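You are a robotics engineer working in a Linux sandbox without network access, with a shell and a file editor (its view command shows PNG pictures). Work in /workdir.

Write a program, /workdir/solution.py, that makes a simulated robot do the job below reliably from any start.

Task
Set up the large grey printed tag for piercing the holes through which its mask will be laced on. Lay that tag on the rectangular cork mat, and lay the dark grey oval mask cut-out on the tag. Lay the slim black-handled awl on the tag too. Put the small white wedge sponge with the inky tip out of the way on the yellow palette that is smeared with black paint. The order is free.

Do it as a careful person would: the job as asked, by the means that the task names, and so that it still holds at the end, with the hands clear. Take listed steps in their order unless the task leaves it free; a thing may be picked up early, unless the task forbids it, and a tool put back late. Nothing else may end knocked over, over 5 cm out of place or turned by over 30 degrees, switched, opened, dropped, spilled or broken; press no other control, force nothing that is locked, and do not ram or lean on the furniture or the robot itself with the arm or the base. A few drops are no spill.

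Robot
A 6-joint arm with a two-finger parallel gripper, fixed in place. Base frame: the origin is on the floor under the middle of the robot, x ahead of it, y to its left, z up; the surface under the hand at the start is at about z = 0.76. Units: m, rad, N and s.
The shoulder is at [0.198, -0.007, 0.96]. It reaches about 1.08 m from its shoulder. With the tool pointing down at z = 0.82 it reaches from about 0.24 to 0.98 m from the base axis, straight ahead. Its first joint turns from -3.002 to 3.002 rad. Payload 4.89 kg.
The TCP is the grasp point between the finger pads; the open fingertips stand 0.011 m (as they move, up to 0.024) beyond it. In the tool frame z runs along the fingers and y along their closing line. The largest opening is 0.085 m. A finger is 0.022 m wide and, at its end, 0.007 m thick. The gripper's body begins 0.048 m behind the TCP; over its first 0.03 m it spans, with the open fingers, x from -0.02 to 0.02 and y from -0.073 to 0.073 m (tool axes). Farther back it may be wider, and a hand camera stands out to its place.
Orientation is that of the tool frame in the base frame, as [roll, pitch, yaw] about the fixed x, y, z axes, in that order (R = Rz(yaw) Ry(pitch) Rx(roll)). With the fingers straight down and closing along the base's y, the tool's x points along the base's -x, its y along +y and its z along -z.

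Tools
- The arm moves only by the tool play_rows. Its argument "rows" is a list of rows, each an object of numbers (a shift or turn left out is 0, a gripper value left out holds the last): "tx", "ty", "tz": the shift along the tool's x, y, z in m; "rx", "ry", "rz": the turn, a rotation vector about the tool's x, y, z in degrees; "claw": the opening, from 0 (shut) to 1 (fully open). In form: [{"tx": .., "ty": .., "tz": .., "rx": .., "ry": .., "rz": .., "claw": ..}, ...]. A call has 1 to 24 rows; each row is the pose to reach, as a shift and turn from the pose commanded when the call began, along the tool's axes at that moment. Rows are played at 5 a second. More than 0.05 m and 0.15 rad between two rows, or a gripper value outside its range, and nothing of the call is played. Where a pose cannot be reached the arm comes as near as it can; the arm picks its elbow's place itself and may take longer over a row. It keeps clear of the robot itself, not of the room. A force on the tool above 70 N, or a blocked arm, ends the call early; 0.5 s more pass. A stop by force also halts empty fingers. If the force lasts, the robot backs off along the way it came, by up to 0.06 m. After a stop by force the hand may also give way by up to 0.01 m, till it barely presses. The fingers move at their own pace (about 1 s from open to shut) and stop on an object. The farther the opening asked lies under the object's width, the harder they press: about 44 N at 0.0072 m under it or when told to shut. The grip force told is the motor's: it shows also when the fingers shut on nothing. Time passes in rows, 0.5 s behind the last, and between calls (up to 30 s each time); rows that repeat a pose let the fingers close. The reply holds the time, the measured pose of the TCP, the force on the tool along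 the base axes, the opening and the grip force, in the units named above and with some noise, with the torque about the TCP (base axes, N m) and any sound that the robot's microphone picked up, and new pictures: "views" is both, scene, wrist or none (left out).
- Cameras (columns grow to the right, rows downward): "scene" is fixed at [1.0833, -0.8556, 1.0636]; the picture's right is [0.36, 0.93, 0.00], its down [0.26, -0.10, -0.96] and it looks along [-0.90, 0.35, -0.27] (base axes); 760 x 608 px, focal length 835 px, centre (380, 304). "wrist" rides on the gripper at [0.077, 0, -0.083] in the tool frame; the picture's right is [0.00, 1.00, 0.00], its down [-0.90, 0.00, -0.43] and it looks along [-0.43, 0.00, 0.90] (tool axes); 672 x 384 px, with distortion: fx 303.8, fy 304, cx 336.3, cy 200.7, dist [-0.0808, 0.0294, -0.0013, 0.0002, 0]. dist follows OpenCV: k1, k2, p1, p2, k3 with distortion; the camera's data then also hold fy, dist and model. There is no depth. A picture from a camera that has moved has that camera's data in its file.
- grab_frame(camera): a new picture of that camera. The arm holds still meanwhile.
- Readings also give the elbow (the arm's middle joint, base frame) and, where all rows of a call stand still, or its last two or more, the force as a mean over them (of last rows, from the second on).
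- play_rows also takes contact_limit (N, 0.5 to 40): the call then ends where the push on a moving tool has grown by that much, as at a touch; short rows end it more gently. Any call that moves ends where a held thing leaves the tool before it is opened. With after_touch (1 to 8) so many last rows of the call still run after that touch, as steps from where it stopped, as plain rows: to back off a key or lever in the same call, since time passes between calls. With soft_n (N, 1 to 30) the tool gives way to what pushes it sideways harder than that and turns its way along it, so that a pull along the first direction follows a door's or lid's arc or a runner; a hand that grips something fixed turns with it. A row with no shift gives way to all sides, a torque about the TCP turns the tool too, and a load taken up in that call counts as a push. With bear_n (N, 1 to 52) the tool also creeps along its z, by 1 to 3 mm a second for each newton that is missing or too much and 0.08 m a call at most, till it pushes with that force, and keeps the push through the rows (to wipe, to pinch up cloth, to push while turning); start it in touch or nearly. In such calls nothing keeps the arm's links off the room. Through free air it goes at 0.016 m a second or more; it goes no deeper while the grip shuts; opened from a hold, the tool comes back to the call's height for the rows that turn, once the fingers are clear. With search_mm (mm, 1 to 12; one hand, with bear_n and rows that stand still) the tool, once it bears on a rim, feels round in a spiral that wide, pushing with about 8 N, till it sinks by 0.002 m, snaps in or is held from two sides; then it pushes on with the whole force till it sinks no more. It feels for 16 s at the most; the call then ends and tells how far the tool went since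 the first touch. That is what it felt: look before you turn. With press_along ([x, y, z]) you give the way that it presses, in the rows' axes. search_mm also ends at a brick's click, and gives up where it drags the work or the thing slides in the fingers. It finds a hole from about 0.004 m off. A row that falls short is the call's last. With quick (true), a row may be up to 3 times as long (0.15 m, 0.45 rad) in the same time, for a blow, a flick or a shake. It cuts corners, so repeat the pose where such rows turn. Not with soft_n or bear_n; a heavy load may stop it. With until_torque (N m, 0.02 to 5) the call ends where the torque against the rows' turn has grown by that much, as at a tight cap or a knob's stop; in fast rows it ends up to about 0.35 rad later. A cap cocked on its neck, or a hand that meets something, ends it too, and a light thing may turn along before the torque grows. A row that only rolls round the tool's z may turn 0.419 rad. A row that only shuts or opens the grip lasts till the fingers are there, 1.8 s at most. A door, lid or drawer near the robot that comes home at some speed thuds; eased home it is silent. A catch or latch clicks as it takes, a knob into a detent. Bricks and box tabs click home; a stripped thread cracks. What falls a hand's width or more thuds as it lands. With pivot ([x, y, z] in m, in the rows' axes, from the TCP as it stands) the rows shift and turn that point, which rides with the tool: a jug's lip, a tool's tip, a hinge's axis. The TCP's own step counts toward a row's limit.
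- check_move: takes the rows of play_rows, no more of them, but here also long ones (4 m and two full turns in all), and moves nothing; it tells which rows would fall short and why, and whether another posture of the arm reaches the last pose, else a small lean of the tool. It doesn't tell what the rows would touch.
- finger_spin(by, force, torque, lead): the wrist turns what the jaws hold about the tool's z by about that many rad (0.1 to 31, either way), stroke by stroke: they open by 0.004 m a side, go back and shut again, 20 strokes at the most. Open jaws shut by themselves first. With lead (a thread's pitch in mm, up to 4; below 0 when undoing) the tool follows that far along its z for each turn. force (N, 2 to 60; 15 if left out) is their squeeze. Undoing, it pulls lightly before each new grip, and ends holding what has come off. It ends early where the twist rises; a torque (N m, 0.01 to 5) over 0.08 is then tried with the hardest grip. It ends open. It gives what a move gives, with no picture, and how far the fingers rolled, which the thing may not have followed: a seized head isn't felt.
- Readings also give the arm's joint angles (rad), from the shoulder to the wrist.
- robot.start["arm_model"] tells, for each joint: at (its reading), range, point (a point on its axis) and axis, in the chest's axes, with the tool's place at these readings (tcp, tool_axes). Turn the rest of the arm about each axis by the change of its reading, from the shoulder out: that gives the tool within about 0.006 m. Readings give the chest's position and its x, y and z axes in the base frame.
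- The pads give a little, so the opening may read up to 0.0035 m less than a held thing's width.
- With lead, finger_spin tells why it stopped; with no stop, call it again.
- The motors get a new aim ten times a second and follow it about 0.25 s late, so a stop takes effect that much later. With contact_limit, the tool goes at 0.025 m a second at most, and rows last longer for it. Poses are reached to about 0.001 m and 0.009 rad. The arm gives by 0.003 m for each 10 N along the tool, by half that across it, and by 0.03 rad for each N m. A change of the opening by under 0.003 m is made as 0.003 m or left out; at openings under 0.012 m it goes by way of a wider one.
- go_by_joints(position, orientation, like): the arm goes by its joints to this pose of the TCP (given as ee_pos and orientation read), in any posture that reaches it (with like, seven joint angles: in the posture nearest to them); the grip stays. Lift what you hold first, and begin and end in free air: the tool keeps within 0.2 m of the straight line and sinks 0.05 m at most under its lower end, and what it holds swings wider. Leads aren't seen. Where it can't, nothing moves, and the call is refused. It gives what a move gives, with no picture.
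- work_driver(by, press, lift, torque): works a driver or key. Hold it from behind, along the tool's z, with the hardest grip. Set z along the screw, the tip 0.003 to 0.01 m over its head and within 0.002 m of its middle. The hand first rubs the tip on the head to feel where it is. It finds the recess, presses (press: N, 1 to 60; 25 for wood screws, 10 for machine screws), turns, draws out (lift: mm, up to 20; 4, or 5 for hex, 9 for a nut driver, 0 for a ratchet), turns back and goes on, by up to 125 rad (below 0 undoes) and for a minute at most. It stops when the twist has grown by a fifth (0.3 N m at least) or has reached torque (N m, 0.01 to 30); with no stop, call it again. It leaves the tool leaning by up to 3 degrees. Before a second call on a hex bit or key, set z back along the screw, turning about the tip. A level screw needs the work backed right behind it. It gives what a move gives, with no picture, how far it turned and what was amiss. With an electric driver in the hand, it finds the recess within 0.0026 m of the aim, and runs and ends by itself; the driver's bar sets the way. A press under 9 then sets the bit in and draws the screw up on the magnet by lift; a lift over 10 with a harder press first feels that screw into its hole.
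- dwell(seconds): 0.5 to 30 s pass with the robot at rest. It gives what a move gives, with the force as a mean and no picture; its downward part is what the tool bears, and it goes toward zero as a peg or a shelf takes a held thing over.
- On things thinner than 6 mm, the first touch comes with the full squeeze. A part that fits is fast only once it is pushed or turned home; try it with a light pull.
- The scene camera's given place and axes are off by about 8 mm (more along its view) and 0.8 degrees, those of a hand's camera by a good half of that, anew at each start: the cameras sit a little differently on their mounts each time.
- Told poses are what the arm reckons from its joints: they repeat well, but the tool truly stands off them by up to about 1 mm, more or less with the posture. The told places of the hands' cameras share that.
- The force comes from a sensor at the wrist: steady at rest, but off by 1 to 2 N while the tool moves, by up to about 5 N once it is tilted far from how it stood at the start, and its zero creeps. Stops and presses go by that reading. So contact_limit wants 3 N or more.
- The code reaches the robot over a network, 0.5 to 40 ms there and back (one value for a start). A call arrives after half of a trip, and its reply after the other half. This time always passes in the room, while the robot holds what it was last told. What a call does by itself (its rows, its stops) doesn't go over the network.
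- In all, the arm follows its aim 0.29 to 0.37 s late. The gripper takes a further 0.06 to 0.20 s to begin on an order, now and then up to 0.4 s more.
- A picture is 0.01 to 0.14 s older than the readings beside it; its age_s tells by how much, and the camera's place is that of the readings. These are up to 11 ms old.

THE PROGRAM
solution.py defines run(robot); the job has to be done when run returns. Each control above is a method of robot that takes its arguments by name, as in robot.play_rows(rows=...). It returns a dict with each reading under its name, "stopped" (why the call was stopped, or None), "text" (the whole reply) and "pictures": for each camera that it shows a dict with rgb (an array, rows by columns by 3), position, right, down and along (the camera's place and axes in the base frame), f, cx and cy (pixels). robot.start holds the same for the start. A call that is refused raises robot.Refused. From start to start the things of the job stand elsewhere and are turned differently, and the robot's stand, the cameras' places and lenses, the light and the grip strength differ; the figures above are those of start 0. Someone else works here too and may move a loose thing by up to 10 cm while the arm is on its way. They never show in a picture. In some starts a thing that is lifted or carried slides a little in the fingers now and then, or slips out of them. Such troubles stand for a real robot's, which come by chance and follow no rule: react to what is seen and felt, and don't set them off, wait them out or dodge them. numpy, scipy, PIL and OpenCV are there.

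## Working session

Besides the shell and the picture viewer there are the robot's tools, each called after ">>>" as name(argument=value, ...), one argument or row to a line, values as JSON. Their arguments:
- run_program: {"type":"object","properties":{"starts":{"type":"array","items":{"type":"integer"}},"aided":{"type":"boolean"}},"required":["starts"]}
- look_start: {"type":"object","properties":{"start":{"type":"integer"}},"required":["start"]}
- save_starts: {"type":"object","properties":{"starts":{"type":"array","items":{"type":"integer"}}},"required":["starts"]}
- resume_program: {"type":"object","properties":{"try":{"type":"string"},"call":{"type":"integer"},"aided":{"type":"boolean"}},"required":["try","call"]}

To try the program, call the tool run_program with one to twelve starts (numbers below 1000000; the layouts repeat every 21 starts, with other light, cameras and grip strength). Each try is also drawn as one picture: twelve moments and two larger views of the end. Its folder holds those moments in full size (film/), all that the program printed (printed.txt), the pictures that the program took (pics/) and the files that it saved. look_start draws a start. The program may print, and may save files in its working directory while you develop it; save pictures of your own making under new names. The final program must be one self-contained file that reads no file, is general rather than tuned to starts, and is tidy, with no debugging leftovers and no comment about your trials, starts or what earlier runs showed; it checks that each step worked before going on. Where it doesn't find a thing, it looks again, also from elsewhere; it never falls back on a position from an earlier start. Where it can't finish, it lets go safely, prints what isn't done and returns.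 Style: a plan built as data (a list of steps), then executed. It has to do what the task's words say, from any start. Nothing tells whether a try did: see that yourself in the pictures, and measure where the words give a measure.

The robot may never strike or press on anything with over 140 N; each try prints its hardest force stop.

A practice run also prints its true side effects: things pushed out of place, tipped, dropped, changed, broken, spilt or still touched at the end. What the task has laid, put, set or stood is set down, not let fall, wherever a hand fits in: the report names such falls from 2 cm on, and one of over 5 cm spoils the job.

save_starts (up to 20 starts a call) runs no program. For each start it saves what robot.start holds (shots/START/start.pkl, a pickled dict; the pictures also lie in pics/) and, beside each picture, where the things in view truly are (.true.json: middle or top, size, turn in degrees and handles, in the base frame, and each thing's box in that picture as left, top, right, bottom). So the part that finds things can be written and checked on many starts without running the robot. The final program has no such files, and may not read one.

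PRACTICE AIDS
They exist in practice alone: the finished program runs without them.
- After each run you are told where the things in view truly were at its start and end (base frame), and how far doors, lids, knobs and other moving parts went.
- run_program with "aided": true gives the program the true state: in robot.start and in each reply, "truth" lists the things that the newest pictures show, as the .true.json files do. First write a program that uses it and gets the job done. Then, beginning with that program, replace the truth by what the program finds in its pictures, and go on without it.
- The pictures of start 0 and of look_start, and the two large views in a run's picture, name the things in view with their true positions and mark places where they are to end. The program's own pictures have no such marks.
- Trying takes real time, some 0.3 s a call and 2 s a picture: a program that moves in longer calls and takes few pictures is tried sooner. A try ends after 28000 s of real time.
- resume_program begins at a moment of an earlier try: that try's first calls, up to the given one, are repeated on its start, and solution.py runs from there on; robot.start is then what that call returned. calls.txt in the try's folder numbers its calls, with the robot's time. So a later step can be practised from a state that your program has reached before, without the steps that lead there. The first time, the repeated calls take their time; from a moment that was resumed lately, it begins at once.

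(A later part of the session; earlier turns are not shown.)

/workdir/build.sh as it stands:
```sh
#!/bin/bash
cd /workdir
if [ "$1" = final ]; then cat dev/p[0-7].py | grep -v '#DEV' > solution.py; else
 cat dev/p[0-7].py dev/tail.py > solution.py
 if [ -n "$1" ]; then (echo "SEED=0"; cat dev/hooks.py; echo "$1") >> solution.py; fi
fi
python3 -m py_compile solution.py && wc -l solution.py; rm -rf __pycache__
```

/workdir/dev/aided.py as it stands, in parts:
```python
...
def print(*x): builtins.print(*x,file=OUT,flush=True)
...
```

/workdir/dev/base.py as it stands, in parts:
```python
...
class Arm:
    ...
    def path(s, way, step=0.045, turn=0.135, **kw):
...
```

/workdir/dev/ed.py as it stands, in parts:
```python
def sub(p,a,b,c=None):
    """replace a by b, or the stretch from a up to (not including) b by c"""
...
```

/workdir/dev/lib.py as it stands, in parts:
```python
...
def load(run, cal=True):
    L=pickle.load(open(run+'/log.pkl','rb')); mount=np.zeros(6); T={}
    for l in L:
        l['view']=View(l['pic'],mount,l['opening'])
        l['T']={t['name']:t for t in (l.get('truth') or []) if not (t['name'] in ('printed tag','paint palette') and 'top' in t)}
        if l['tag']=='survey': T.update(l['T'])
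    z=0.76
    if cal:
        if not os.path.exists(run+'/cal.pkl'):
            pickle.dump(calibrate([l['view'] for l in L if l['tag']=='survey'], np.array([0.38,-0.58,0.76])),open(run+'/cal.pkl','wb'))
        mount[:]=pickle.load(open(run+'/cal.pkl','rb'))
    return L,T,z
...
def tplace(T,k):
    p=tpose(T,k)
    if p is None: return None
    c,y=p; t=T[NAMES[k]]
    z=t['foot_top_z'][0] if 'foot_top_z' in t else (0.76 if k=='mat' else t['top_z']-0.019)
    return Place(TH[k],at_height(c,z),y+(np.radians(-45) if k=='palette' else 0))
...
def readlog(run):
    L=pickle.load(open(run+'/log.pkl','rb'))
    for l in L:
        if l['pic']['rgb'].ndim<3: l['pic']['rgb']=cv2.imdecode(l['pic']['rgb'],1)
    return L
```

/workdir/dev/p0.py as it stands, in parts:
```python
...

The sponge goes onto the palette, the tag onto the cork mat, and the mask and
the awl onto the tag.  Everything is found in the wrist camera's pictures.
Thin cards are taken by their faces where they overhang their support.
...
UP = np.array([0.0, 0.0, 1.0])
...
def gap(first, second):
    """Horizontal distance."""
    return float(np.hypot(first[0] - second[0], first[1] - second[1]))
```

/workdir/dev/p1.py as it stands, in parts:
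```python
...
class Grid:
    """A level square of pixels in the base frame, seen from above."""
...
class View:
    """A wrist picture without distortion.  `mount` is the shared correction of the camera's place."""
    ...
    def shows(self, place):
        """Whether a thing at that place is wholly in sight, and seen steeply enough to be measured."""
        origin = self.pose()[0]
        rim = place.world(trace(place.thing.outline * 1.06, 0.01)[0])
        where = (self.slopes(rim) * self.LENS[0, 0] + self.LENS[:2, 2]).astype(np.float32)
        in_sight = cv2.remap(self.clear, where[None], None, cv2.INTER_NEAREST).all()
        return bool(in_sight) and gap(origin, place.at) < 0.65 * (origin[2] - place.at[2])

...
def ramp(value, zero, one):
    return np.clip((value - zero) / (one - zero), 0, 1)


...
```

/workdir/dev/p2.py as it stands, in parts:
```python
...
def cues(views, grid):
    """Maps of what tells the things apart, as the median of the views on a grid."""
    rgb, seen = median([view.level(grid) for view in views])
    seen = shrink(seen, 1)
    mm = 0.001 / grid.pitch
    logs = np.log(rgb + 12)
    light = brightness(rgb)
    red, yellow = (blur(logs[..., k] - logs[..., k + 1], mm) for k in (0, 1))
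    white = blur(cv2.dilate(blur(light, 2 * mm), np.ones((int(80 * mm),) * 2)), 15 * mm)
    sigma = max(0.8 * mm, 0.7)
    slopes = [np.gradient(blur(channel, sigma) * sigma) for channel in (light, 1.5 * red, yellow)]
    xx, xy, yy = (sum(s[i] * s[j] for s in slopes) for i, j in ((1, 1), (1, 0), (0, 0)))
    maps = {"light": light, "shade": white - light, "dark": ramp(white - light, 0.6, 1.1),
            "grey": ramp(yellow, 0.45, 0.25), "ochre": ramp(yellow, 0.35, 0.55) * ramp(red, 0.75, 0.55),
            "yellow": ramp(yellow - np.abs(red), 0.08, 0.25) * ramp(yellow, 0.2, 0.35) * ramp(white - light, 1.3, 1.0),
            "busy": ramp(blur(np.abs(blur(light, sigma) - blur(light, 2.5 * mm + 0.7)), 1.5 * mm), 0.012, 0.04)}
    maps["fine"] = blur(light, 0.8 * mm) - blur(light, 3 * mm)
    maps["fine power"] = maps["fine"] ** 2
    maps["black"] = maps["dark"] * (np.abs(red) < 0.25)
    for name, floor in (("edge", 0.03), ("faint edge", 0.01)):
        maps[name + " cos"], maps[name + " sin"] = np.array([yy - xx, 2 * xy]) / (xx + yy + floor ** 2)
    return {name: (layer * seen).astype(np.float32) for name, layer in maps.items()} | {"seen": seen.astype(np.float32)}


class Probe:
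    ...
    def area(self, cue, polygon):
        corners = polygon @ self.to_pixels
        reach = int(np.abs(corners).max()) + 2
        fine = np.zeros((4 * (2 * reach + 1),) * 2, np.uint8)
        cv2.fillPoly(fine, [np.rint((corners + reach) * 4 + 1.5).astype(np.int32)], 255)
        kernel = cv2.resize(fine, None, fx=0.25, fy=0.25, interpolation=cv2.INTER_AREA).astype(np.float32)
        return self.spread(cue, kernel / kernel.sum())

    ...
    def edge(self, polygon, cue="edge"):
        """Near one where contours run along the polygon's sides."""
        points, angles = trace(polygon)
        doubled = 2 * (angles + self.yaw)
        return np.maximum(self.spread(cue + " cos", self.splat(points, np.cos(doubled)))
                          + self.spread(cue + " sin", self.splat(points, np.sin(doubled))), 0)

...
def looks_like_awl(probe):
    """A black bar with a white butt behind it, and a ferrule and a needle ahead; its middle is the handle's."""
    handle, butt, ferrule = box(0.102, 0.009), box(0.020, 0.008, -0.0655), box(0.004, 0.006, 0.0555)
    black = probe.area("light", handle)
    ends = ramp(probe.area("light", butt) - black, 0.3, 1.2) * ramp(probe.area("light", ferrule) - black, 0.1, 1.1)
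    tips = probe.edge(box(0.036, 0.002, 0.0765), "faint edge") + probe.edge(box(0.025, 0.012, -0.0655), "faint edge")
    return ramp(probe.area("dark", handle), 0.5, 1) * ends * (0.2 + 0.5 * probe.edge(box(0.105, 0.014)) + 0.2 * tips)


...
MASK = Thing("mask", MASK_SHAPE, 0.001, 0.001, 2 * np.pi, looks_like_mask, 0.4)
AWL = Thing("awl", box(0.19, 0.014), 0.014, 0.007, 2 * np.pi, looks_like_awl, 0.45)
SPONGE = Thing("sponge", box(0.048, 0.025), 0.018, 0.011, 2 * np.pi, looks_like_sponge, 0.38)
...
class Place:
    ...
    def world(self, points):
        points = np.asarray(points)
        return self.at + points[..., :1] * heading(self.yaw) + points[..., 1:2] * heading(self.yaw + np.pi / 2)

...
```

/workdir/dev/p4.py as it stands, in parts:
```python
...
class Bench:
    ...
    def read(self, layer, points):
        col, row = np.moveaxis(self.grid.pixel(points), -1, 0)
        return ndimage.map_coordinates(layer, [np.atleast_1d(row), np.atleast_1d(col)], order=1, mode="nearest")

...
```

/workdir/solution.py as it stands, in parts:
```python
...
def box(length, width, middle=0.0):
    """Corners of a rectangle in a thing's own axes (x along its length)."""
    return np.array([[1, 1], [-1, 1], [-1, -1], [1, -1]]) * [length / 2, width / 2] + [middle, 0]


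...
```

View /tmp/a.png

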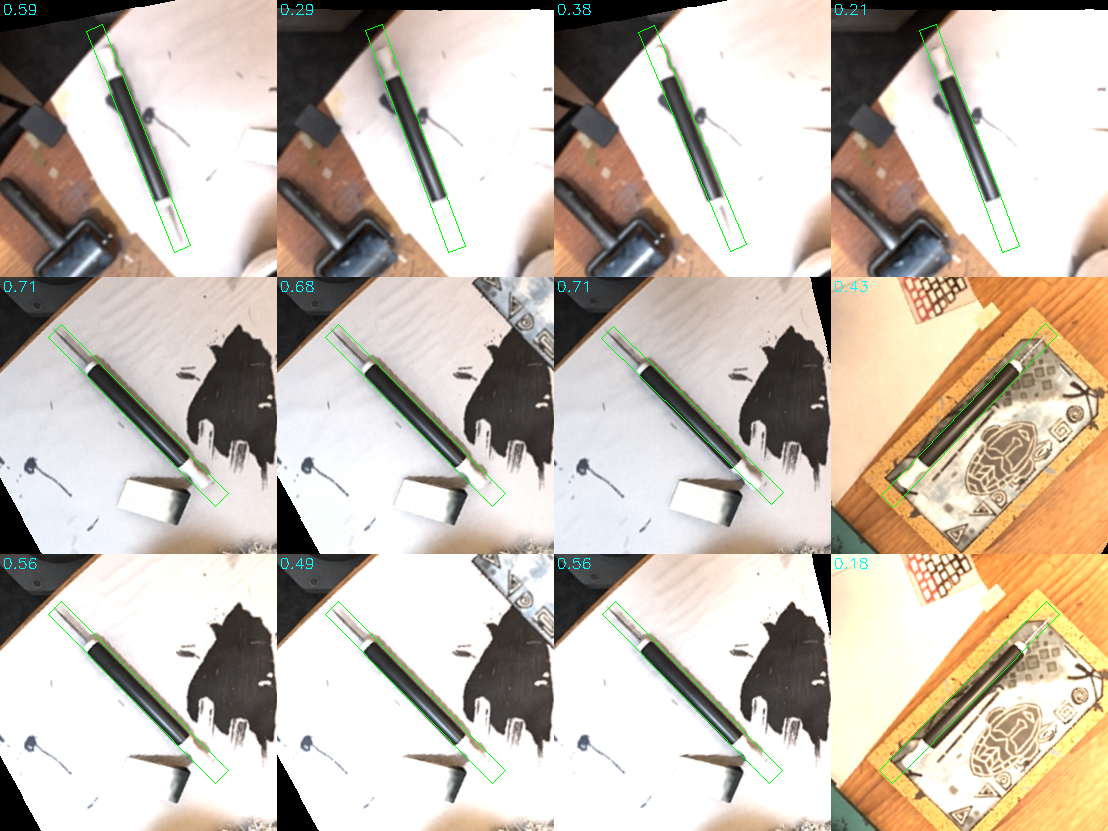

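```bash
cd /workdir; cat > /tmp/eva.py <<'E'
exec(open('/workdir/dev/lib.py').read())
class Memo(Probe):
    def __init__(s,*a): super().__init__(*a); s.m={}
    def spread(s,cue,kernel):
        k=(cue,kernel.shape,kernel.tobytes())
        if k not in s.m: s.m[k]=super().spread(cue,kernel)
        return s.m[k]
def awl(probe,d0,d1,b1,f1):
    handle, butt, ferrule = box(0.102, 0.009), box(0.020, 0.008, -0.0655), box(0.004, 0.006, 0.0555)
    black = probe.area("light", handle)
    ends = ramp(probe.area("light", butt) - black, 0.3, b1) * ramp(probe.area("light", ferrule) - black, 0.1, f1)
    tips = probe.edge(box(0.036, 0.002, 0.0765), "faint edge") + probe.edge(box(0.025, 0.012, -0.0655), "faint edge")
    return ramp(probe.area("dark", handle), d0, d1) * ends * (0.2 + 0.5 * probe.edge(box(0.105, 0.014)) + 0.2 * tips)
def awl2(probe):
    handle, butt, ferrule = box(0.102, 0.009), box(0.020, 0.008, -0.0655), box(0.004, 0.006, 0.0555)
    black = probe.area("light", handle)
    ends = ramp(probe.area("light", butt) - black, 0.3, 1.0) * ramp(probe.area("light", ferrule) - black, 0.1, 0.9)
    tips = probe.edge(box(0.036, 0.002, 0.0765), "faint edge") + probe.edge(box(0.025, 0.012, -0.0655), "faint edge")
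    return ramp(probe.area("dark", handle), 0.45, 0.8) * ends * (0.7 * probe.edge(box(0.105, 0.014)) + 0.2 * tips)
J=dict(old=lambda p:awl(p,.5,1,1.2,1.1),a=lambda p:awl(p,.45,.8,1.2,1.1),b=lambda p:awl(p,.45,.8,1.0,0.9),c=awl2)
def evaluate(maps,g,t):
    P=g.world(*np.meshgrid(*[np.arange(g.size)]*2)); d=np.linalg.norm((P-t.at)[...,:2],axis=-1)
    inner=np.linalg.norm((P-g.centre)[...,:2],axis=-1)<g.half-0.05
    R={k:[0,0,None] for k in J}
    for yaw in np.arange(0,2*np.pi,0.073):
        pr=Memo(maps,g.pitch,yaw)
        for k,j in J.items():
            s=j(pr); r=R[k]; r[0]=max(r[0],s[d<0.02].max())
            f=s*((d>=0.04)&inner)
            if f.max()>r[1]: r[1]=f.max(); r[2]=P.reshape(-1,3)[f.argmax()][:2].round(2)
    return ' | '.join('%s %.2f %.2f'%(k,*r[:2]) for k,r in R.items())+str(r[2])
for spec in sys.argv[1:]:
    n,_,gain=spec.partition('x'); gain=float(gain or 1)
    run=[r for r in sorted(glob.glob('/workdir/runs/0[34]*_start'+n)) if os.path.exists(r+'/log.pkl')][0]
    L=readlog(run); mount=L[-1]['mount']; T={}
    for l in L: l['pic']['rgb']=np.clip(l['pic']['rgb']*gain,0,255).astype(np.uint8); l['view']=View(l['pic'],mount,l['opening'])
    for l in L[:18]:
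        for t in l['truth']: T[t['name']]=t
    g=Grid(np.array([0.38,-0.58,0.767]),0.5,0.002)
    print(spec,'survey',evaluate(cues([l['view'] for l in L[:18]],g),g,tplace(T,'awl')),flush=True); k=0
    for i,l in list(enumerate(L))[:17:-1]:
        v=l['view']; TT={t['name']:t for t in l['truth'] or []}
        if l['opening']<0.08 or 'awl' not in TT: continue
        t=tplace(TT,'awl')
        if v.shows(t) and gap(v.told_at,t.at)<0.12 and k<3:
            k+=1; g=Grid(t.at+UP*0.007,0.25,0.0015); print('    ',i,'%.3f'%t.at[2],evaluate(cues([v],g),g,t),flush=True)
E
time (python3 /tmp/eva.py 173 173x1.15 155 161 110 > /tmp/e0.txt 2>&1 & python3 /tmp/eva.py 185 185x1.25 170x1.35 147 165 179 > /tmp/e1.txt 2>&1; wait); cat /tmp/e0.txt /tmp/e1.txt
```

```text
173 survey old 0.67 0.36 | a 0.80 0.40 | b 0.81 0.46 | c 0.78 0.32[ 0.32 -0.51]
     30 0.760 old 0.27 0.33 | a 0.45 0.42 | b 0.59 0.49 | c 0.57 0.34[-0.04 -0.58]
     29 0.760 old 0.57 0.32 | a 0.81 0.37 | b 0.83 0.40 | c 0.80 0.27[-0.03 -0.53]
173x1.15 survey old 0.46 0.30 | a 0.67 0.38 | b 0.77 0.46 | c 0.74 0.29[ 0.32 -0.51]
     30 0.760 old 0.17 0.35 | a 0.31 0.44 | b 0.47 0.49 | c 0.45 0.34[-0.04 -0.58]
     29 0.760 old 0.36 0.29 | a 0.61 0.37 | b 0.72 0.40 | c 0.69 0.29[-0.03 -0.53]
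155 survey old 0.76 0.34 | a 0.80 0.42 | b 0.80 0.48 | c 0.76 0.32[ 0.52 -0.23]
     62 0.768 old 0.67 0.01 | a 0.86 0.02 | b 0.86 0.03 | c 0.83 0.02[ 0.69 -0.62]
     59 0.759 old 0.76 0.33 | a 0.80 0.48 | b 0.80 0.50 | c 0.78 0.35[ 0.34 -0.5 ]
     46 0.759 old 0.77 0.34 | a 0.81 0.53 | b 0.81 0.54 | c 0.79 0.40[ 0.34 -0.5 ]
161 survey old 0.79 0.34 | a 0.84 0.42 | b 0.84 0.48 | c 0.81 0.33[ 0.42 -0.24]
     45 0.767 old 0.49 0.00 | a 0.75 0.02 | b 0.78 0.02 | c 0.74 0.01[ 0.67 -0.57]
     42 0.758 old 0.61 0.31 | a 0.79 0.39 | b 0.81 0.39 | c 0.79 0.26[ 0.27 -0.49]
     31 0.758 old 0.60 0.32 | a 0.77 0.42 | b 0.80 0.44 | c 0.79 0.31[ 0.28 -0.48]
Traceback (most recent call last):
  File "/tmp/eva.py", line 34, in <module>
    run=[r for r in sorted(glob.glob('/workdir/runs/0[34]*_start'+n)) if os.path.exists(r+'/log.pkl')][0]
        ~~~~~~~~~~~~~~~~~~~~~~~~~~~~~~~~~~~~~~~~~~~~~~~~~~~~~~~~~~~~~~~~~~~~~~~~~~~~~~~~~~~~~~~~~~~~~~^^^
IndexError: list index out of range
185 survey old 0.65 0.37 | a 0.71 0.42 | b 0.84 0.50 | c 0.81 0.36[ 0.42 -0.24]
     43 0.768 old 0.56 0.02 | a 0.80 0.04 | b 0.80 0.07 | c 0.74 0.05[ 0.61 -0.61]
     37 0.768 old 0.42 0.00 | a 0.71 0.01 | b 0.76 0.02 | c 0.74 0.01[ 0.62 -0.62]
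     34 0.760 old 0.68 0.41 | a 0.88 0.48 | b 0.88 0.52 | c 0.86 0.42[ 0.04 -0.53]
185x1.25 survey old 0.60 0.33 | a 0.69 0.39 | b 0.83 0.50 | c 0.81 0.36[ 0.42 -0.24]
     43 0.768 old 0.43 0.01 | a 0.60 0.03 | b 0.73 0.04 | c 0.67 0.03[ 0.62 -0.62]
     37 0.768 old 0.18 0.00 | a 0.31 0.00 | b 0.47 0.00 | c 0.46 0.00[ 0.62 -0.61]
     34 0.760 old 0.54 0.41 | a 0.85 0.47 | b 0.85 0.57 | c 0.83 0.48[ 0.04 -0.53]
170x1.35 survey old 0.61 0.31 | a 0.76 0.37 | b 0.79 0.46 | c 0.76 0.33[ 0.49 -0.25]
     43 0.768 old 0.59 0.03 | a 0.60 0.06 | b 0.71 0.09 | c 0.67 0.07[ 0.69 -0.61]
     37 0.768 old 0.18 0.00 | a 0.33 0.00 | b 0.50 0.00 | c 0.48 0.00[ 0.69 -0.61]
     34 0.759 old 0.56 0.30 | a 0.82 0.38 | b 0.82 0.38 | c 0.80 0.25[ 0.34 -0.5 ]
147 survey old 0.77 0.37 | a 0.82 0.47 | b 0.82 0.51 | c 0.80 0.39[ 0.56 -0.32]
     60 0.768 old 0.58 0.03 | a 0.80 0.05 | b 0.84 0.08 | c 0.81 0.06[ 0.62 -0.62]
     57 0.760 old 0.67 0.32 | a 0.90 0.38 | b 0.90 0.39 | c 0.88 0.25[ 0.04 -0.54]
     39 0.760 old 0.66 0.33 | a 0.90 0.39 | b 0.90 0.39 | c 0.88 0.25[ 0.27 -0.49]
165 survey old 0.82 0.35 | a 0.87 0.41 | b 0.88 0.49 | c 0.85 0.34[ 0.46 -0.21]
     42 0.768 old 0.61 0.01 | a 0.84 0.03 | b 0.84 0.04 | c 0.81 0.03[ 0.66 -0.59]
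     39 0.760 old 0.82 0.31 | a 0.88 0.39 | b 0.88 0.43 | c 0.86 0.32[ 0.09 -0.61]
     28 0.760 old 0.81 0.28 | a 0.87 0.40 | b 0.87 0.45 | c 0.85 0.31[ 0.31 -0.45]
179 survey old 0.78 0.35 | a 0.80 0.41 | b 0.80 0.49 | c 0.77 0.34[ 0.53 -0.28]
     43 0.768 old 0.59 0.02 | a 0.83 0.03 | b 0.83 0.06 | c 0.80 0.04[ 0.77 -0.62]
     37 0.768 old 0.59 0.02 | a 0.82 0.03 | b 0.82 0.05 | c 0.79 0.04[ 0.77 -0.62]
     34 0.759 old 0.63 0.32 | a 0.80 0.40 | b 0.80 0.40 | c 0.78 0.27[ 0.1  -0.53]
real	3m3.280s
user	4m49.798s
sys	0m2.257s
```

```bash
cd /workdir; cat dev/ed.py; python3 - <<'E'
exec(open('/workdir/dev/ed.py').read())
sub('p2.py','''- black, 0.3, 1.2) * ramp(probe.area("light", ferrule) - black, 0.1, 1.1)''','''- black, 0.3, 1.0) * ramp(probe.area("light", ferrule) - black, 0.1, 0.9)''')
sub('p2.py','''ramp(probe.area("dark", handle), 0.5, 1) * ends * (0.2 + 0.5 * probe.edge(box(0.105, 0.014)) + 0.2 * tips)''','''ramp(probe.area("dark", handle), 0.45, 0.8) * ends * (0.7 * probe.edge(box(0.105, 0.014)) + 0.2 * tips)''')
sub('p2.py','looks_like_awl, 0.45)','looks_like_awl, 0.5)')
sub('p0.py','''The sponge goes onto the palette, the tag onto the cork mat, and the mask and
the awl onto the tag.''','''The tag goes onto the cork mat, the mask and the awl onto the tag, and the
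sponge onto the palette.''')
E
head -8 dev/p0.py; ./build.sh
```

```text
def sub(p,a,b,c=None):
    """replace a by b, or the stretch from a up to (not including) b by c"""
    p='/workdir/dev/'+p; s=open(p).read()
    assert s.count(a)==1,(s.count(a),a)
    if c is None: s=s.replace(a,b)
    else:
        i=s.index(a); j=s.index(b,i) if b else len(s); s=s[:i]+c+s[j:]
    open(p,'w').write(s)
"""Set up the printed tag for piercing.

The tag goes onto the cork mat, the mask and the awl onto the tag, and the
sponge onto the palette.  Everything is found in the wrist camera's pictures.
Thin cards are taken by their faces where they overhang their support.
"""
import contextlib
import functools
1698 solution.py
```

>>> run_program(
  starts=[173,175,176,177,178,180,181,182],
  aided=true,
)

```text
start 173: the program ran to its end; ended at 400 s after 150 calls; force stops 0; side effects: none; picture: runs/047_start173/film.png
truly, at the start (base frame, m): printed tag middle [0.42, -0.517, 0.761], turned -137.0 degrees; cork piercing mat top [0.665, -0.615, 0.768], turned -135.0 degrees; mask cut-out middle [0.424, -0.665, 0.804], turned -135.0 degrees; awl middle [0.121, -0.589, 0.767], turned -69.0 degrees; wedge sponge middle [0.23, -0.588, 0.767]; paint palette middle [0.3, -0.761, 0.765], turned -135.0 degrees; ink roller middle [0.041, -0.647, 0.77], turned -135.0 degrees; rubber roller middle [0.073, -0.679, 0.777], turned to -0.0 degrees (shut 0.0, open 360.0); computer mouse middle [0.106, -0.76, 0.773], turned -135.0 degrees; coffee mug middle [0.223, -0.712, 0.81], turned -127.0 degrees; plastic cup middle [0.183, -0.821, 0.797], turned -135.0 degrees; plastic spatula middle [0.238, -0.765, 0.764], turned -135.0 degrees; marker pen middle [-0.03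, -0.903, 0.769], turned 35.0 degrees; short eyelash yarn middle [0.327, -0.628, 0.761]; cyan paint bottle middle [-0.186, -0.597, 0.567], turned 39.0 degrees; marker pen cap middle [-0.001, -0.943, 0.769], turned 35.0 degrees
truly, at the end (base frame, m): printed tag middle [0.666, -0.617, 0.769], turned -43.0 degrees; cork piercing mat top [0.665, -0.615, 0.768], turned -135.0 degrees; mask cut-out middle [0.67, -0.632, 0.77], turned 138.0 degrees; awl middle [0.65, -0.591, 0.776], turned 48.0 degrees; wedge sponge middle [0.303, -0.751, 0.775]; paint palette middle [0.3, -0.761, 0.765], turned -135.0 degrees; punch lever middle [0.55, -0.733, 0.826], turned to -0.0 degrees (shut 0.0, open 24.0); cork piercing mat middle [0.665, -0.615, 0.764], turned -135.0 degrees; punch pin middle [0.514, -0.698, 0.787], slid to -0.0 (shut 0.0, open 0.006); lever punch middle [0.543, -0.727, 0.782], turned -135.0 degrees; lid middle [0.648, -0.454, 0.818], turned 15.0 degrees; thread spool middle [0.422, -0.662, 0.782], turned -135.0 degrees; medium jar middle [0.648, -0.454, 0.79], turned 15.0 degrees; brick stencil middle [0.598, -0.444, 0.76], its own corners [[0.597, -0.37, 0.76], [0.546, -0.391, 0.76], [0.598, -0.519, 0.76], [0.649, -0.498, 0.76]], 100% lying open; shallow paint pot middle [0.645, -0.405, 0.768], turned -135.0 degrees; black lacing cord middle [0.456, -0.873, 0.761]
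truly, parts that move: rubber roller turns from 0 (shut) to 360 (open) degrees: -0 at the start, -0 to -0 on the way, -0 at the end; punch lever turns from 0 (shut) to 24 (open) degrees: -0 at the start, -0 to -0 on the way, -0 at the end; punch pin slides from 0 (shut) to 6 (open) mm: -0 at the start, -0 to -0 on the way, -0 at the end

start 175: the program ran to its end; ended at 505 s after 173 calls; force stops 0; side effects: none; picture: runs/047_start175/film.png
truly, at the start (base frame, m): printed tag middle [0.42, -0.517, 0.761], turned -137.0 degrees; cork piercing mat top [0.665, -0.615, 0.768], turned -135.0 degrees; mask cut-out middle [0.424, -0.665, 0.804], turned -135.0 degrees; awl middle [0.189, -0.462, 0.767], turned -121.0 degrees; wedge sponge middle [0.23, -0.588, 0.767]; paint palette middle [0.3, -0.761, 0.765], turned -135.0 degrees; marker pen middle [-0.03, -0.903, 0.769], turned 35.0 degrees; rubber roller middle [0.073, -0.679, 0.777], turned to -0.0 degrees (shut 0.0, open 360.0); ink roller middle [0.041, -0.647, 0.77], turned -135.0 degrees; computer mouse middle [0.106, -0.76, 0.773], turned -135.0 degrees; marker pen cap middle [-0.001, -0.943, 0.769], turned 35.0 degrees; cup of creamer middle [0.099, -0.933, 0.788], turned -135.0 degrees; plastic cup middle [0.183, -0.821, 0.797], turned -135.0 degrees; coffee mug middle [0.223, -0.712, 0.81], turned -127.0 degrees; paint rag middle [-0.187, -1.05, 0.761], its own corners [[-0.197, -0.939, 0.761], [-0.292, -1.078, 0.764], [-0.177, -1.162, 0.764], [-0.078, -1.026, 0.761]], 100% lying open; plastic spatula middle [0.238, -0.765, 0.764], turned -135.0 degrees
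truly, at the end (base frame, m): printed tag middle [0.667, -0.62, 0.769], turned -44.0 degrees; cork piercing mat top [0.665, -0.616, 0.768], turned -135.0 degrees; mask cut-out middle [0.673, -0.635, 0.77], turned 136.0 degrees; awl middle [0.639, -0.607, 0.776], turned -135.0 degrees; wedge sponge middle [0.294, -0.751, 0.775]; paint palette middle [0.3, -0.761, 0.765], turned -135.0 degrees; punch lever middle [0.55, -0.733, 0.826], turned to -0.0 degrees (shut 0.0, open 24.0); cork piercing mat middle [0.665, -0.616, 0.764], turned -135.0 degrees; punch pin middle [0.514, -0.698, 0.787], slid to -0.0 (shut 0.0, open 0.006); lever punch middle [0.543, -0.727, 0.782], turned -135.0 degrees; lid middle [0.648, -0.454, 0.818], turned 15.0 degrees; thread spool middle [0.422, -0.662, 0.782], turned -135.0 degrees; medium jar middle [0.648, -0.454, 0.79], turned 15.0 degrees; brick stencil middle [0.598, -0.444, 0.76], its own corners [[0.597, -0.37, 0.76], [0.546, -0.391, 0.76], [0.598, -0.519, 0.76], [0.649, -0.498, 0.76]], 100% lying open; shallow paint pot middle [0.645, -0.405, 0.768], turned -135.0 degrees; black lacing cord middle [0.456, -0.873, 0.761]
truly, parts that move: rubber roller turns from 0 (shut) to 360 (open) degrees: -0 at the start, -0 to -0 on the way, -0 at the end; punch lever turns from 0 (shut) to 24 (open) degrees: -0 at the start, -0 to -0 on the way, -0 at the end; punch pin slides from 0 (shut) to 6 (open) mm: -0 at the start, -0 to -0 on the way, -0 at the end

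start 176: the program ran to its end; ended at 520 s after 180 calls; force stops 0; side effects: none; picture: runs/047_start176/film.png
truly, at the start (base frame, m): printed tag middle [0.491, -0.517, 0.761], turned -137.0 degrees; cork piercing mat top [0.736, -0.615, 0.768], turned -135.0 degrees; mask cut-out middle [0.495, -0.665, 0.804], turned -135.0 degrees; awl middle [0.257, -0.443, 0.767], turned 60.0 degrees; wedge sponge middle [0.301, -0.588, 0.767]; paint palette middle [0.371, -0.761, 0.765], turned -135.0 degrees; painted sheet middle [0.608, -0.284, 0.76], its own corners [[0.588, -0.165, 0.76], [0.489, -0.264, 0.76], [0.629, -0.404, 0.761], [0.728, -0.305, 0.76]], 100% lying open; leaf stencil middle [0.59, -0.366, 0.761], its own corners [[0.6, -0.233, 0.761], [0.484, -0.285, 0.761], [0.58, -0.499, 0.76], [0.697, -0.447, 0.761]], 100% lying open; gel plate middle [0.806, -0.212, 0.766], turned -135.0 degrees; small glue bottle middle [0.709, -0.368, 0.768], turned -66.0 degrees; rubber stamp middle [0.849, -0.071, 0.799], turned -45.0 degrees; shallow paint pot middle [0.716, -0.405, 0.768], turned -135.0 degrees
truly, at the end (base frame, m): printed tag middle [0.739, -0.618, 0.769], turned -45.0 degrees; cork piercing mat top [0.736, -0.616, 0.768], turned -135.0 degrees; mask cut-out middle [0.751, -0.624, 0.77], turned -60.0 degrees; awl middle [0.725, -0.589, 0.776], turned 44.0 degrees; wedge sponge middle [0.374, -0.753, 0.775]; paint palette middle [0.371, -0.761, 0.765], turned -135.0 degrees; lid middle [0.718, -0.454, 0.818], turned 15.0 degrees; cork piercing mat middle [0.736, -0.616, 0.764], turned -135.0 degrees; punch lever middle [0.62, -0.733, 0.826], turned to -0.0 degrees (shut 0.0, open 24.0); medium jar middle [0.718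, -0.454, 0.79], turned 15.0 degrees; punch pin middle [0.585, -0.698, 0.787], slid to -0.0 (shut 0.0, open 0.006); lever punch middle [0.614, -0.727, 0.782], turned -135.0 degrees; brick stencil middle [0.668, -0.444, 0.76], its own corners [[0.668, -0.37, 0.76], [0.617, -0.391, 0.76], [0.669, -0.519, 0.76], [0.72, -0.498, 0.76]], 100% lying open; shallow paint pot middle [0.716, -0.405, 0.768], turned -135.0 degrees; thread spool middle [0.492, -0.662, 0.782], turned -135.0 degrees; small glue bottle middle [0.709, -0.368, 0.768], turned -66.0 degrees
truly, parts that move: rubber roller turns from 0 (shut) to 360 (open) degrees: -0 at the start, -0 to -0 on the way, -0 at the end; punch pin slides from 0 (shut) to 6 (open) mm: -0 at the start, -0 to -0 on the way, -0 at the end; punch lever turns from 0 (shut) to 24 (open) degrees: -0 at the start, -0 to -0 on the way, -0 at the end; binder clip handle turns from 0 (shut) to 32 (open) degrees: -0 at the start, -0 to -0 on the way, -0 at the end

start 177: the program ran to its end; ended at 422 s after 148 calls; force stops 0; side effects: none; picture: runs/047_start177/film.png
truly, at the start (base frame, m): printed tag middle [0.526, -0.482, 0.761], turned -137.0 degrees; cork piercing mat top [0.771, -0.58, 0.768], turned -135.0 degrees; mask cut-out middle [0.53, -0.629, 0.804], turned -135.0 degrees; awl middle [0.361, -0.45, 0.767], turned 112.0 degrees; wedge sponge middle [0.336, -0.553, 0.767]; paint palette middle [0.406, -0.725, 0.765], turned -135.0 degrees; leaf stencil middle [0.626, -0.331, 0.761], its own corners [[0.636, -0.197, 0.761], [0.519, -0.25, 0.761], [0.615, -0.464, 0.76], [0.732, -0.412, 0.761]], 100% lying open; painted sheet middle [0.644, -0.249, 0.76], its own corners [[0.623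, -0.129, 0.76], [0.524, -0.228, 0.76], [0.664, -0.368, 0.761], [0.763, -0.269, 0.76]], 100% lying open; brick stencil middle [0.704, -0.409, 0.76], its own corners [[0.704, -0.335, 0.76], [0.653, -0.355, 0.76], [0.704, -0.483, 0.76], [0.755, -0.463, 0.76]], 100% lying open; small glue bottle middle [0.745, -0.332, 0.768], turned -66.0 degrees; lid middle [0.754, -0.419, 0.818], turned 15.0 degrees; shallow paint pot middle [0.751, -0.37, 0.768], turned -135.0 degrees; short eyelash yarn middle [0.433, -0.593, 0.761]; medium jar middle [0.754, -0.419, 0.79], turned 15.0 degrees
truly, at the end (base frame, m): printed tag middle [0.774, -0.587, 0.769], turned -46.0 degrees; cork piercing mat top [0.772, -0.58, 0.768], turned -135.0 degrees; mask cut-out middle [0.789, -0.594, 0.77], turned -62.0 degrees; awl middle [0.759, -0.558, 0.776], turned 44.0 degrees; wedge sponge middle [0.408, -0.717, 0.775]; paint palette middle [0.406, -0.725, 0.765], turned -135.0 degrees; lid middle [0.754, -0.419, 0.818], turned 15.0 degrees; cork piercing mat middle [0.772, -0.58, 0.764], turned -135.0 degrees; punch lever middle [0.656, -0.698, 0.826], turned to -0.0 degrees (shut 0.0, open 24.0); medium jar middle [0.754, -0.419, 0.79], turned 15.0 degrees; punch pin middle [0.62, -0.662, 0.787], slid to -0.0 (shut 0.0, open 0.006); lever punch middle [0.649, -0.691, 0.782], turned -135.0 degrees; brick stencil middle [0.704, -0.409, 0.76], its own corners [[0.704, -0.335, 0.76], [0.653, -0.355, 0.76], [0.704, -0.483, 0.76], [0.755, -0.463, 0.76]], 100% lying open; shallow paint pot middle [0.751, -0.37, 0.768], turned -135.0 degrees; thread spool middle [0.528, -0.627, 0.782], turned -135.0 degrees; small glue bottle middle [0.745, -0.332, 0.768], turned -66.0 degrees
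truly, parts that move: rubber roller turns from 0 (shut) to 360 (open) degrees: -0 at the start, -0 to -0 on the way, -0 at the end; punch pin slides from 0 (shut) to 6 (open) mm: -0 at the start, -0 to -0 on the way, -0 at the end; punch lever turns from 0 (shut) to 24 (open) degrees: -0 at the start, -0 to -0 on the way, -0 at the end; binder clip handle turns from 0 (shut) to 32 (open) degrees: -0 at the start, -0 to -0 on the way, -0 at the end

start 178: the program ran to its end; ended at 462 s after 165 calls; force stops 0; side effects: none; picture: runs/047_start178/film.png
truly, at the start (base frame, m): printed tag middle [0.455, -0.482, 0.761], turned -137.0 degrees; cork piercing mat top [0.7, -0.58, 0.768], turned -135.0 degrees; mask cut-out middle [0.46, -0.629, 0.804], turned -135.0 degrees; awl middle [0.212, -0.438, 0.767], turned -101.0 degrees; wedge sponge middle [0.265, -0.553, 0.767]; paint palette middle [0.336, -0.725, 0.765], turned -135.0 degrees; ink roller middle [0.077, -0.611, 0.77], turned -135.0 degrees; rubber roller middle [0.109, -0.643, 0.777], turned to -0.0 degrees (shut 0.0, open 360.0); coffee mug middle [0.258, -0.677, 0.81], turned -127.0 degrees; computer mouse middle [0.141, -0.725, 0.773], turned -135.0 degrees; short eyelash yarn middle [0.362, -0.593, 0.761]; plastic spatula middle [0.274, -0.73, 0.764], turned -135.0 degrees; plastic cup middle [0.218, -0.786, 0.797], turned -135.0 degrees; cord offcut middle [0.374, -0.666, 0.761]; long eyelash yarn middle [0.373, -0.697, 0.761]; plastic card middle [0.328, -0.752, 0.767], turned -135.0 degrees
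truly, at the end (base frame, m): printed tag middle [0.704, -0.58, 0.769], turned -45.0 degrees; cork piercing mat top [0.7, -0.58, 0.768], turned -135.0 degrees; mask cut-out middle [0.717, -0.586, 0.77], turned -60.0 degrees; awl middle [0.689, -0.553, 0.776], turned 45.0 degrees; wedge sponge middle [0.33, -0.717, 0.775]; paint palette middle [0.336, -0.725, 0.765], turned -135.0 degrees; lid middle [0.683, -0.419, 0.818], turned 15.0 degrees; cork piercing mat middle [0.7, -0.58, 0.764], turned -135.0 degrees; medium jar middle [0.683, -0.419, 0.79], turned 15.0 degrees; punch lever middle [0.585, -0.698, 0.826], turned to -0.0 degrees (shut 0.0, open 24.0); brick stencil middle [0.633, -0.409, 0.76], its own corners [[0.633, -0.335, 0.76], [0.582, -0.355, 0.76], [0.633, -0.483, 0.76], [0.684, -0.463, 0.76]], 100% lying open; shallow paint pot middle [0.68, -0.37, 0.768], turned -135.0 degrees; punch pin middle [0.55, -0.662, 0.787], slid to -0.0 (shut 0.0, open 0.006); small glue bottle middle [0.674, -0.332, 0.768], turned -66.0 degrees; lever punch middle [0.579, -0.691, 0.782], turned -135.0 degrees; elastic offcut middle [0.642, -0.332, 0.761]
truly, parts that move: rubber roller turns from 0 (shut) to 360 (open) degrees: -0 at the start, -0 to -0 on the way, -0 at the end; punch lever turns from 0 (shut) to 24 (open) degrees: -0 at the start, -0 to -0 on the way, -0 at the end; binder clip handle turns from 0 (shut) to 32 (open) degrees: -0 at the start, -0 to -0 on the way, -0 at the end; punch pin slides from 0 (shut) to 6 (open) mm: -0 at the start, -0 to -0 on the way, -0 at the end

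start 180: the program ran to its end; ended at 415 s after 148 calls; force stops 0; side effects: none; picture: runs/047_start180/film.png
truly, at the start (base frame, m): printed tag middle [0.42, -0.517, 0.761], turned -137.0 degrees; cork piercing mat top [0.665, -0.615, 0.768], turned -135.0 degrees; mask cut-out middle [0.424, -0.665, 0.804], turned -135.0 degrees; awl middle [0.272, -0.498, 0.767], turned 114.0 degrees; wedge sponge middle [0.23, -0.588, 0.767]; paint palette middle [0.3, -0.761, 0.765], turned -135.0 degrees; leaf stencil middle [0.52, -0.366, 0.761], its own corners [[0.53, -0.233, 0.761], [0.413, -0.285, 0.761], [0.509, -0.499, 0.76], [0.626, -0.447, 0.761]], 100% lying open; painted sheet middle [0.537, -0.284, 0.76], its own corners [[0.517, -0.165, 0.76], [0.418, -0.264, 0.76], [0.558, -0.404, 0.761], [0.657, -0.305, 0.76]], 100% lying open; short eyelash yarn middle [0.327, -0.628, 0.761]; brick stencil middle [0.598, -0.444, 0.76], its own corners [[0.597, -0.37, 0.76], [0.546, -0.391, 0.76], [0.598, -0.519, 0.76], [0.649, -0.498, 0.76]], 100% lying open; lid middle [0.648, -0.454, 0.818], turned 15.0 degrees; small glue bottle middle [0.639, -0.368, 0.768], turned -66.0 degrees; thread spool middle [0.424, -0.665, 0.782], turned -135.0 degrees; shallow paint pot middle [0.645, -0.405, 0.768], turned -135.0 degrees; medium jar middle [0.648, -0.454, 0.79], turned 15.0 degrees; coffee mug middle [0.223, -0.712, 0.81], turned -127.0 degrees
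truly, at the end (base frame, m): printed tag middle [0.668, -0.619, 0.769], turned -44.0 degrees; cork piercing mat top [0.665, -0.616, 0.768], turned -135.0 degrees; mask cut-out middle [0.673, -0.633, 0.77], turned 136.0 degrees; awl middle [0.653, -0.592, 0.776], turned 46.0 degrees; wedge sponge middle [0.303, -0.752, 0.775]; paint palette middle [0.3, -0.761, 0.765], turned -135.0 degrees; punch lever middle [0.55, -0.733, 0.826], turned to -0.0 degrees (shut 0.0, open 24.0); cork piercing mat middle [0.665, -0.616, 0.764], turned -135.0 degrees; punch pin middle [0.514, -0.698, 0.787], slid to -0.0 (shut 0.0, open 0.006); lever punch middle [0.543, -0.727, 0.782], turned -135.0 degrees; lid middle [0.648, -0.454, 0.818], turned 15.0 degrees; thread spool middle [0.422, -0.663, 0.782], turned -135.0 degrees; medium jar middle [0.648, -0.454, 0.79], turned 15.0 degrees; brick stencil middle [0.598, -0.444, 0.76], its own corners [[0.597, -0.37, 0.76], [0.546, -0.391, 0.76], [0.598, -0.519, 0.76], [0.649, -0.498, 0.76]], 100% lying open; shallow paint pot middle [0.645, -0.405, 0.768], turned -135.0 degrees; black lacing cord middle [0.456, -0.873, 0.761]
truly, parts that move: rubber roller turns from 0 (shut) to 360 (open) degrees: -0 at the start, -0 to -0 on the way, -0 at the end; punch pin slides from 0 (shut) to 6 (open) mm: -0 at the start, -0 to -0 on the way, -0 at the end; punch lever turns from 0 (shut) to 24 (open) degrees: -0 at the start, -0 to -0 on the way, -0 at the end; binder clip handle turns from 0 (shut) to 32 (open) degrees: -0 at the start, -0 to -0 on the way, -0 at the end

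start 181: the program ran to its end; ended at 408 s after 146 calls; force stops 0; side effects: none; picture: runs/047_start181/film.png
truly, at the start (base frame, m): printed tag middle [0.491, -0.517, 0.761], turned -137.0 degrees; cork piercing mat top [0.736, -0.615, 0.768], turned -135.0 degrees; mask cut-out middle [0.495, -0.665, 0.804], turned -135.0 degrees; awl middle [0.258, -0.486, 0.767], turned -44.0 degrees; wedge sponge middle [0.301, -0.588, 0.767]; paint palette middle [0.371, -0.761, 0.765], turned -135.0 degrees; ink roller middle [0.112, -0.647, 0.77], turned -135.0 degrees; rubber roller middle [0.144, -0.679, 0.777], turned to -0.0 degrees (shut 0.0, open 360.0); coffee mug middle [0.293, -0.712, 0.81], turned -127.0 degrees; computer mouse middle [0.177, -0.76, 0.773], turned -135.0 degrees; short eyelash yarn middle [0.398, -0.628, 0.761]; plastic spatula middle [0.309, -0.765, 0.764], turned -135.0 degrees; plastic cup middle [0.253, -0.821, 0.797], turned -135.0 degrees
truly, at the end (base frame, m): printed tag middle [0.738, -0.618, 0.769], turned -45.0 degrees; cork piercing mat top [0.736, -0.615, 0.768], turned -135.0 degrees; mask cut-out middle [0.742, -0.632, 0.77], turned 150.0 degrees; awl middle [0.724, -0.59, 0.776], turned 45.0 degrees; wedge sponge middle [0.373, -0.75, 0.775]; paint palette middle [0.371, -0.761, 0.765], turned -135.0 degrees; lid middle [0.718, -0.454, 0.818], turned 15.0 degrees; cork piercing mat middle [0.736, -0.615, 0.764], turned -135.0 degrees; punch lever middle [0.62, -0.733, 0.826], turned to -0.0 degrees (shut 0.0, open 24.0); medium jar middle [0.718, -0.454, 0.79], turned 15.0 degrees; punch pin middle [0.585, -0.698, 0.787], slid to -0.0 (shut 0.0, open 0.006); lever punch middle [0.614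, -0.727, 0.782], turned -135.0 degrees; brick stencil middle [0.668, -0.444, 0.76], its own corners [[0.668, -0.37, 0.76], [0.617, -0.391, 0.76], [0.669, -0.519, 0.76], [0.72, -0.498, 0.76]], 100% lying open; shallow paint pot middle [0.716, -0.405, 0.768], turned -135.0 degrees; thread spool middle [0.493, -0.662, 0.782], turned -135.0 degrees; small glue bottle middle [0.709, -0.368, 0.768], turned -66.0 degrees
truly, parts that move: rubber roller turns from 0 (shut) to 360 (open) degrees: -0 at the start, -0 to -0 on the way, -0 at the end; punch lever turns from 0 (shut) to 24 (open) degrees: -0 at the start, -0 to -0 on the way, -0 at the end; punch pin slides from 0 (shut) to 6 (open) mm: -0 at the start, -0 to -0 on the way, -0 at the end; binder clip handle turns from 0 (shut) to 32 (open) degrees: -0 at the start, -0 to -0 on the way, -0 at the end

start 182: the program ran to its end; ended at 470 s after 166 calls; force stops 0; side effects: none; picture: runs/047_start182/film.png
truly, at the start (base frame, m): printed tag middle [0.42, -0.517, 0.761], turned -137.0 degrees; cork piercing mat top [0.665, -0.615, 0.768], turned -135.0 degrees; mask cut-out middle [0.424, -0.665, 0.804], turned -135.0 degrees; awl middle [0.18, -0.483, 0.767], turned -108.0 degrees; wedge sponge middle [0.23, -0.588, 0.767]; paint palette middle [0.3, -0.761, 0.765], turned -135.0 degrees; leaf stencil middle [0.52, -0.366, 0.761], its own corners [[0.53, -0.233, 0.761], [0.413, -0.285, 0.761], [0.509, -0.499, 0.76], [0.626, -0.447, 0.761]], 100% lying open; painted sheet middle [0.537, -0.284, 0.76], its own corners [[0.517, -0.165, 0.76], [0.418, -0.264, 0.76], [0.558, -0.404, 0.761], [0.657, -0.305, 0.76]], 100% lying open; short eyelash yarn middle [0.327, -0.628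, 0.761]; brick stencil middle [0.598, -0.444, 0.76], its own corners [[0.597, -0.37, 0.76], [0.546, -0.391, 0.76], [0.598, -0.519, 0.76], [0.649, -0.498, 0.76]], 100% lying open; coffee mug middle [0.222, -0.712, 0.81], turned -127.0 degrees; thread spool middle [0.424, -0.665, 0.782], turned -135.0 degrees; small glue bottle middle [0.639, -0.368, 0.768], turned -66.0 degrees; lid middle [0.648, -0.454, 0.818], turned 15.0 degrees; shallow paint pot middle [0.645, -0.405, 0.768], turned -135.0 degrees; cord offcut middle [0.339, -0.701, 0.761]
truly, at the end (base frame, m): printed tag middle [0.666, -0.619, 0.769], turned -44.0 degrees; cork piercing mat top [0.665, -0.616, 0.768], turned -135.0 degrees; mask cut-out middle [0.673, -0.632, 0.77], turned 136.0 degrees; awl middle [0.651, -0.591, 0.776], turned 46.0 degrees; wedge sponge middle [0.302, -0.752, 0.775]; paint palette middle [0.3, -0.761, 0.765], turned -135.0 degrees; lid middle [0.648, -0.454, 0.818], turned 15.0 degrees; cork piercing mat middle [0.665, -0.616, 0.764], turned -135.0 degrees; medium jar middle [0.648, -0.454, 0.79], turned 15.0 degrees; punch lever middle [0.549, -0.733, 0.826], turned to -0.0 degrees (shut 0.0, open 24.0); brick stencil middle [0.598, -0.444, 0.76], its own corners [[0.597, -0.37, 0.76], [0.546, -0.391, 0.76], [0.598, -0.519, 0.76], [0.649, -0.498, 0.76]], 100% lying open; shallow paint pot middle [0.645, -0.405, 0.768], turned -135.0 degrees; small glue bottle middle [0.639, -0.368, 0.768], turned -66.0 degrees; punch pin middle [0.514, -0.698, 0.787], slid to -0.0 (shut 0.0, open 0.006); lever punch middle [0.543, -0.727, 0.782], turned -135.0 degrees; blank tag middle [0.859, -0.364, 0.761], turned -135.0 degrees
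truly, parts that move: rubber roller turns from 0 (shut) to 360 (open) degrees: -0 at the start, -0 to -0 on the way, -0 at the end; binder clip handle turns from 0 (shut) to 32 (open) degrees: -0 at the start, -0 to -0 on the way, -0 at the end; punch lever turns from 0 (shut) to 24 (open) degrees: -0 at the start, -0 to -0 on the way, -0 at the end; punch pin slides from 0 (shut) to 6 (open) mm: -0 at the start, -0 to -0 on the way, -0 at the end
```

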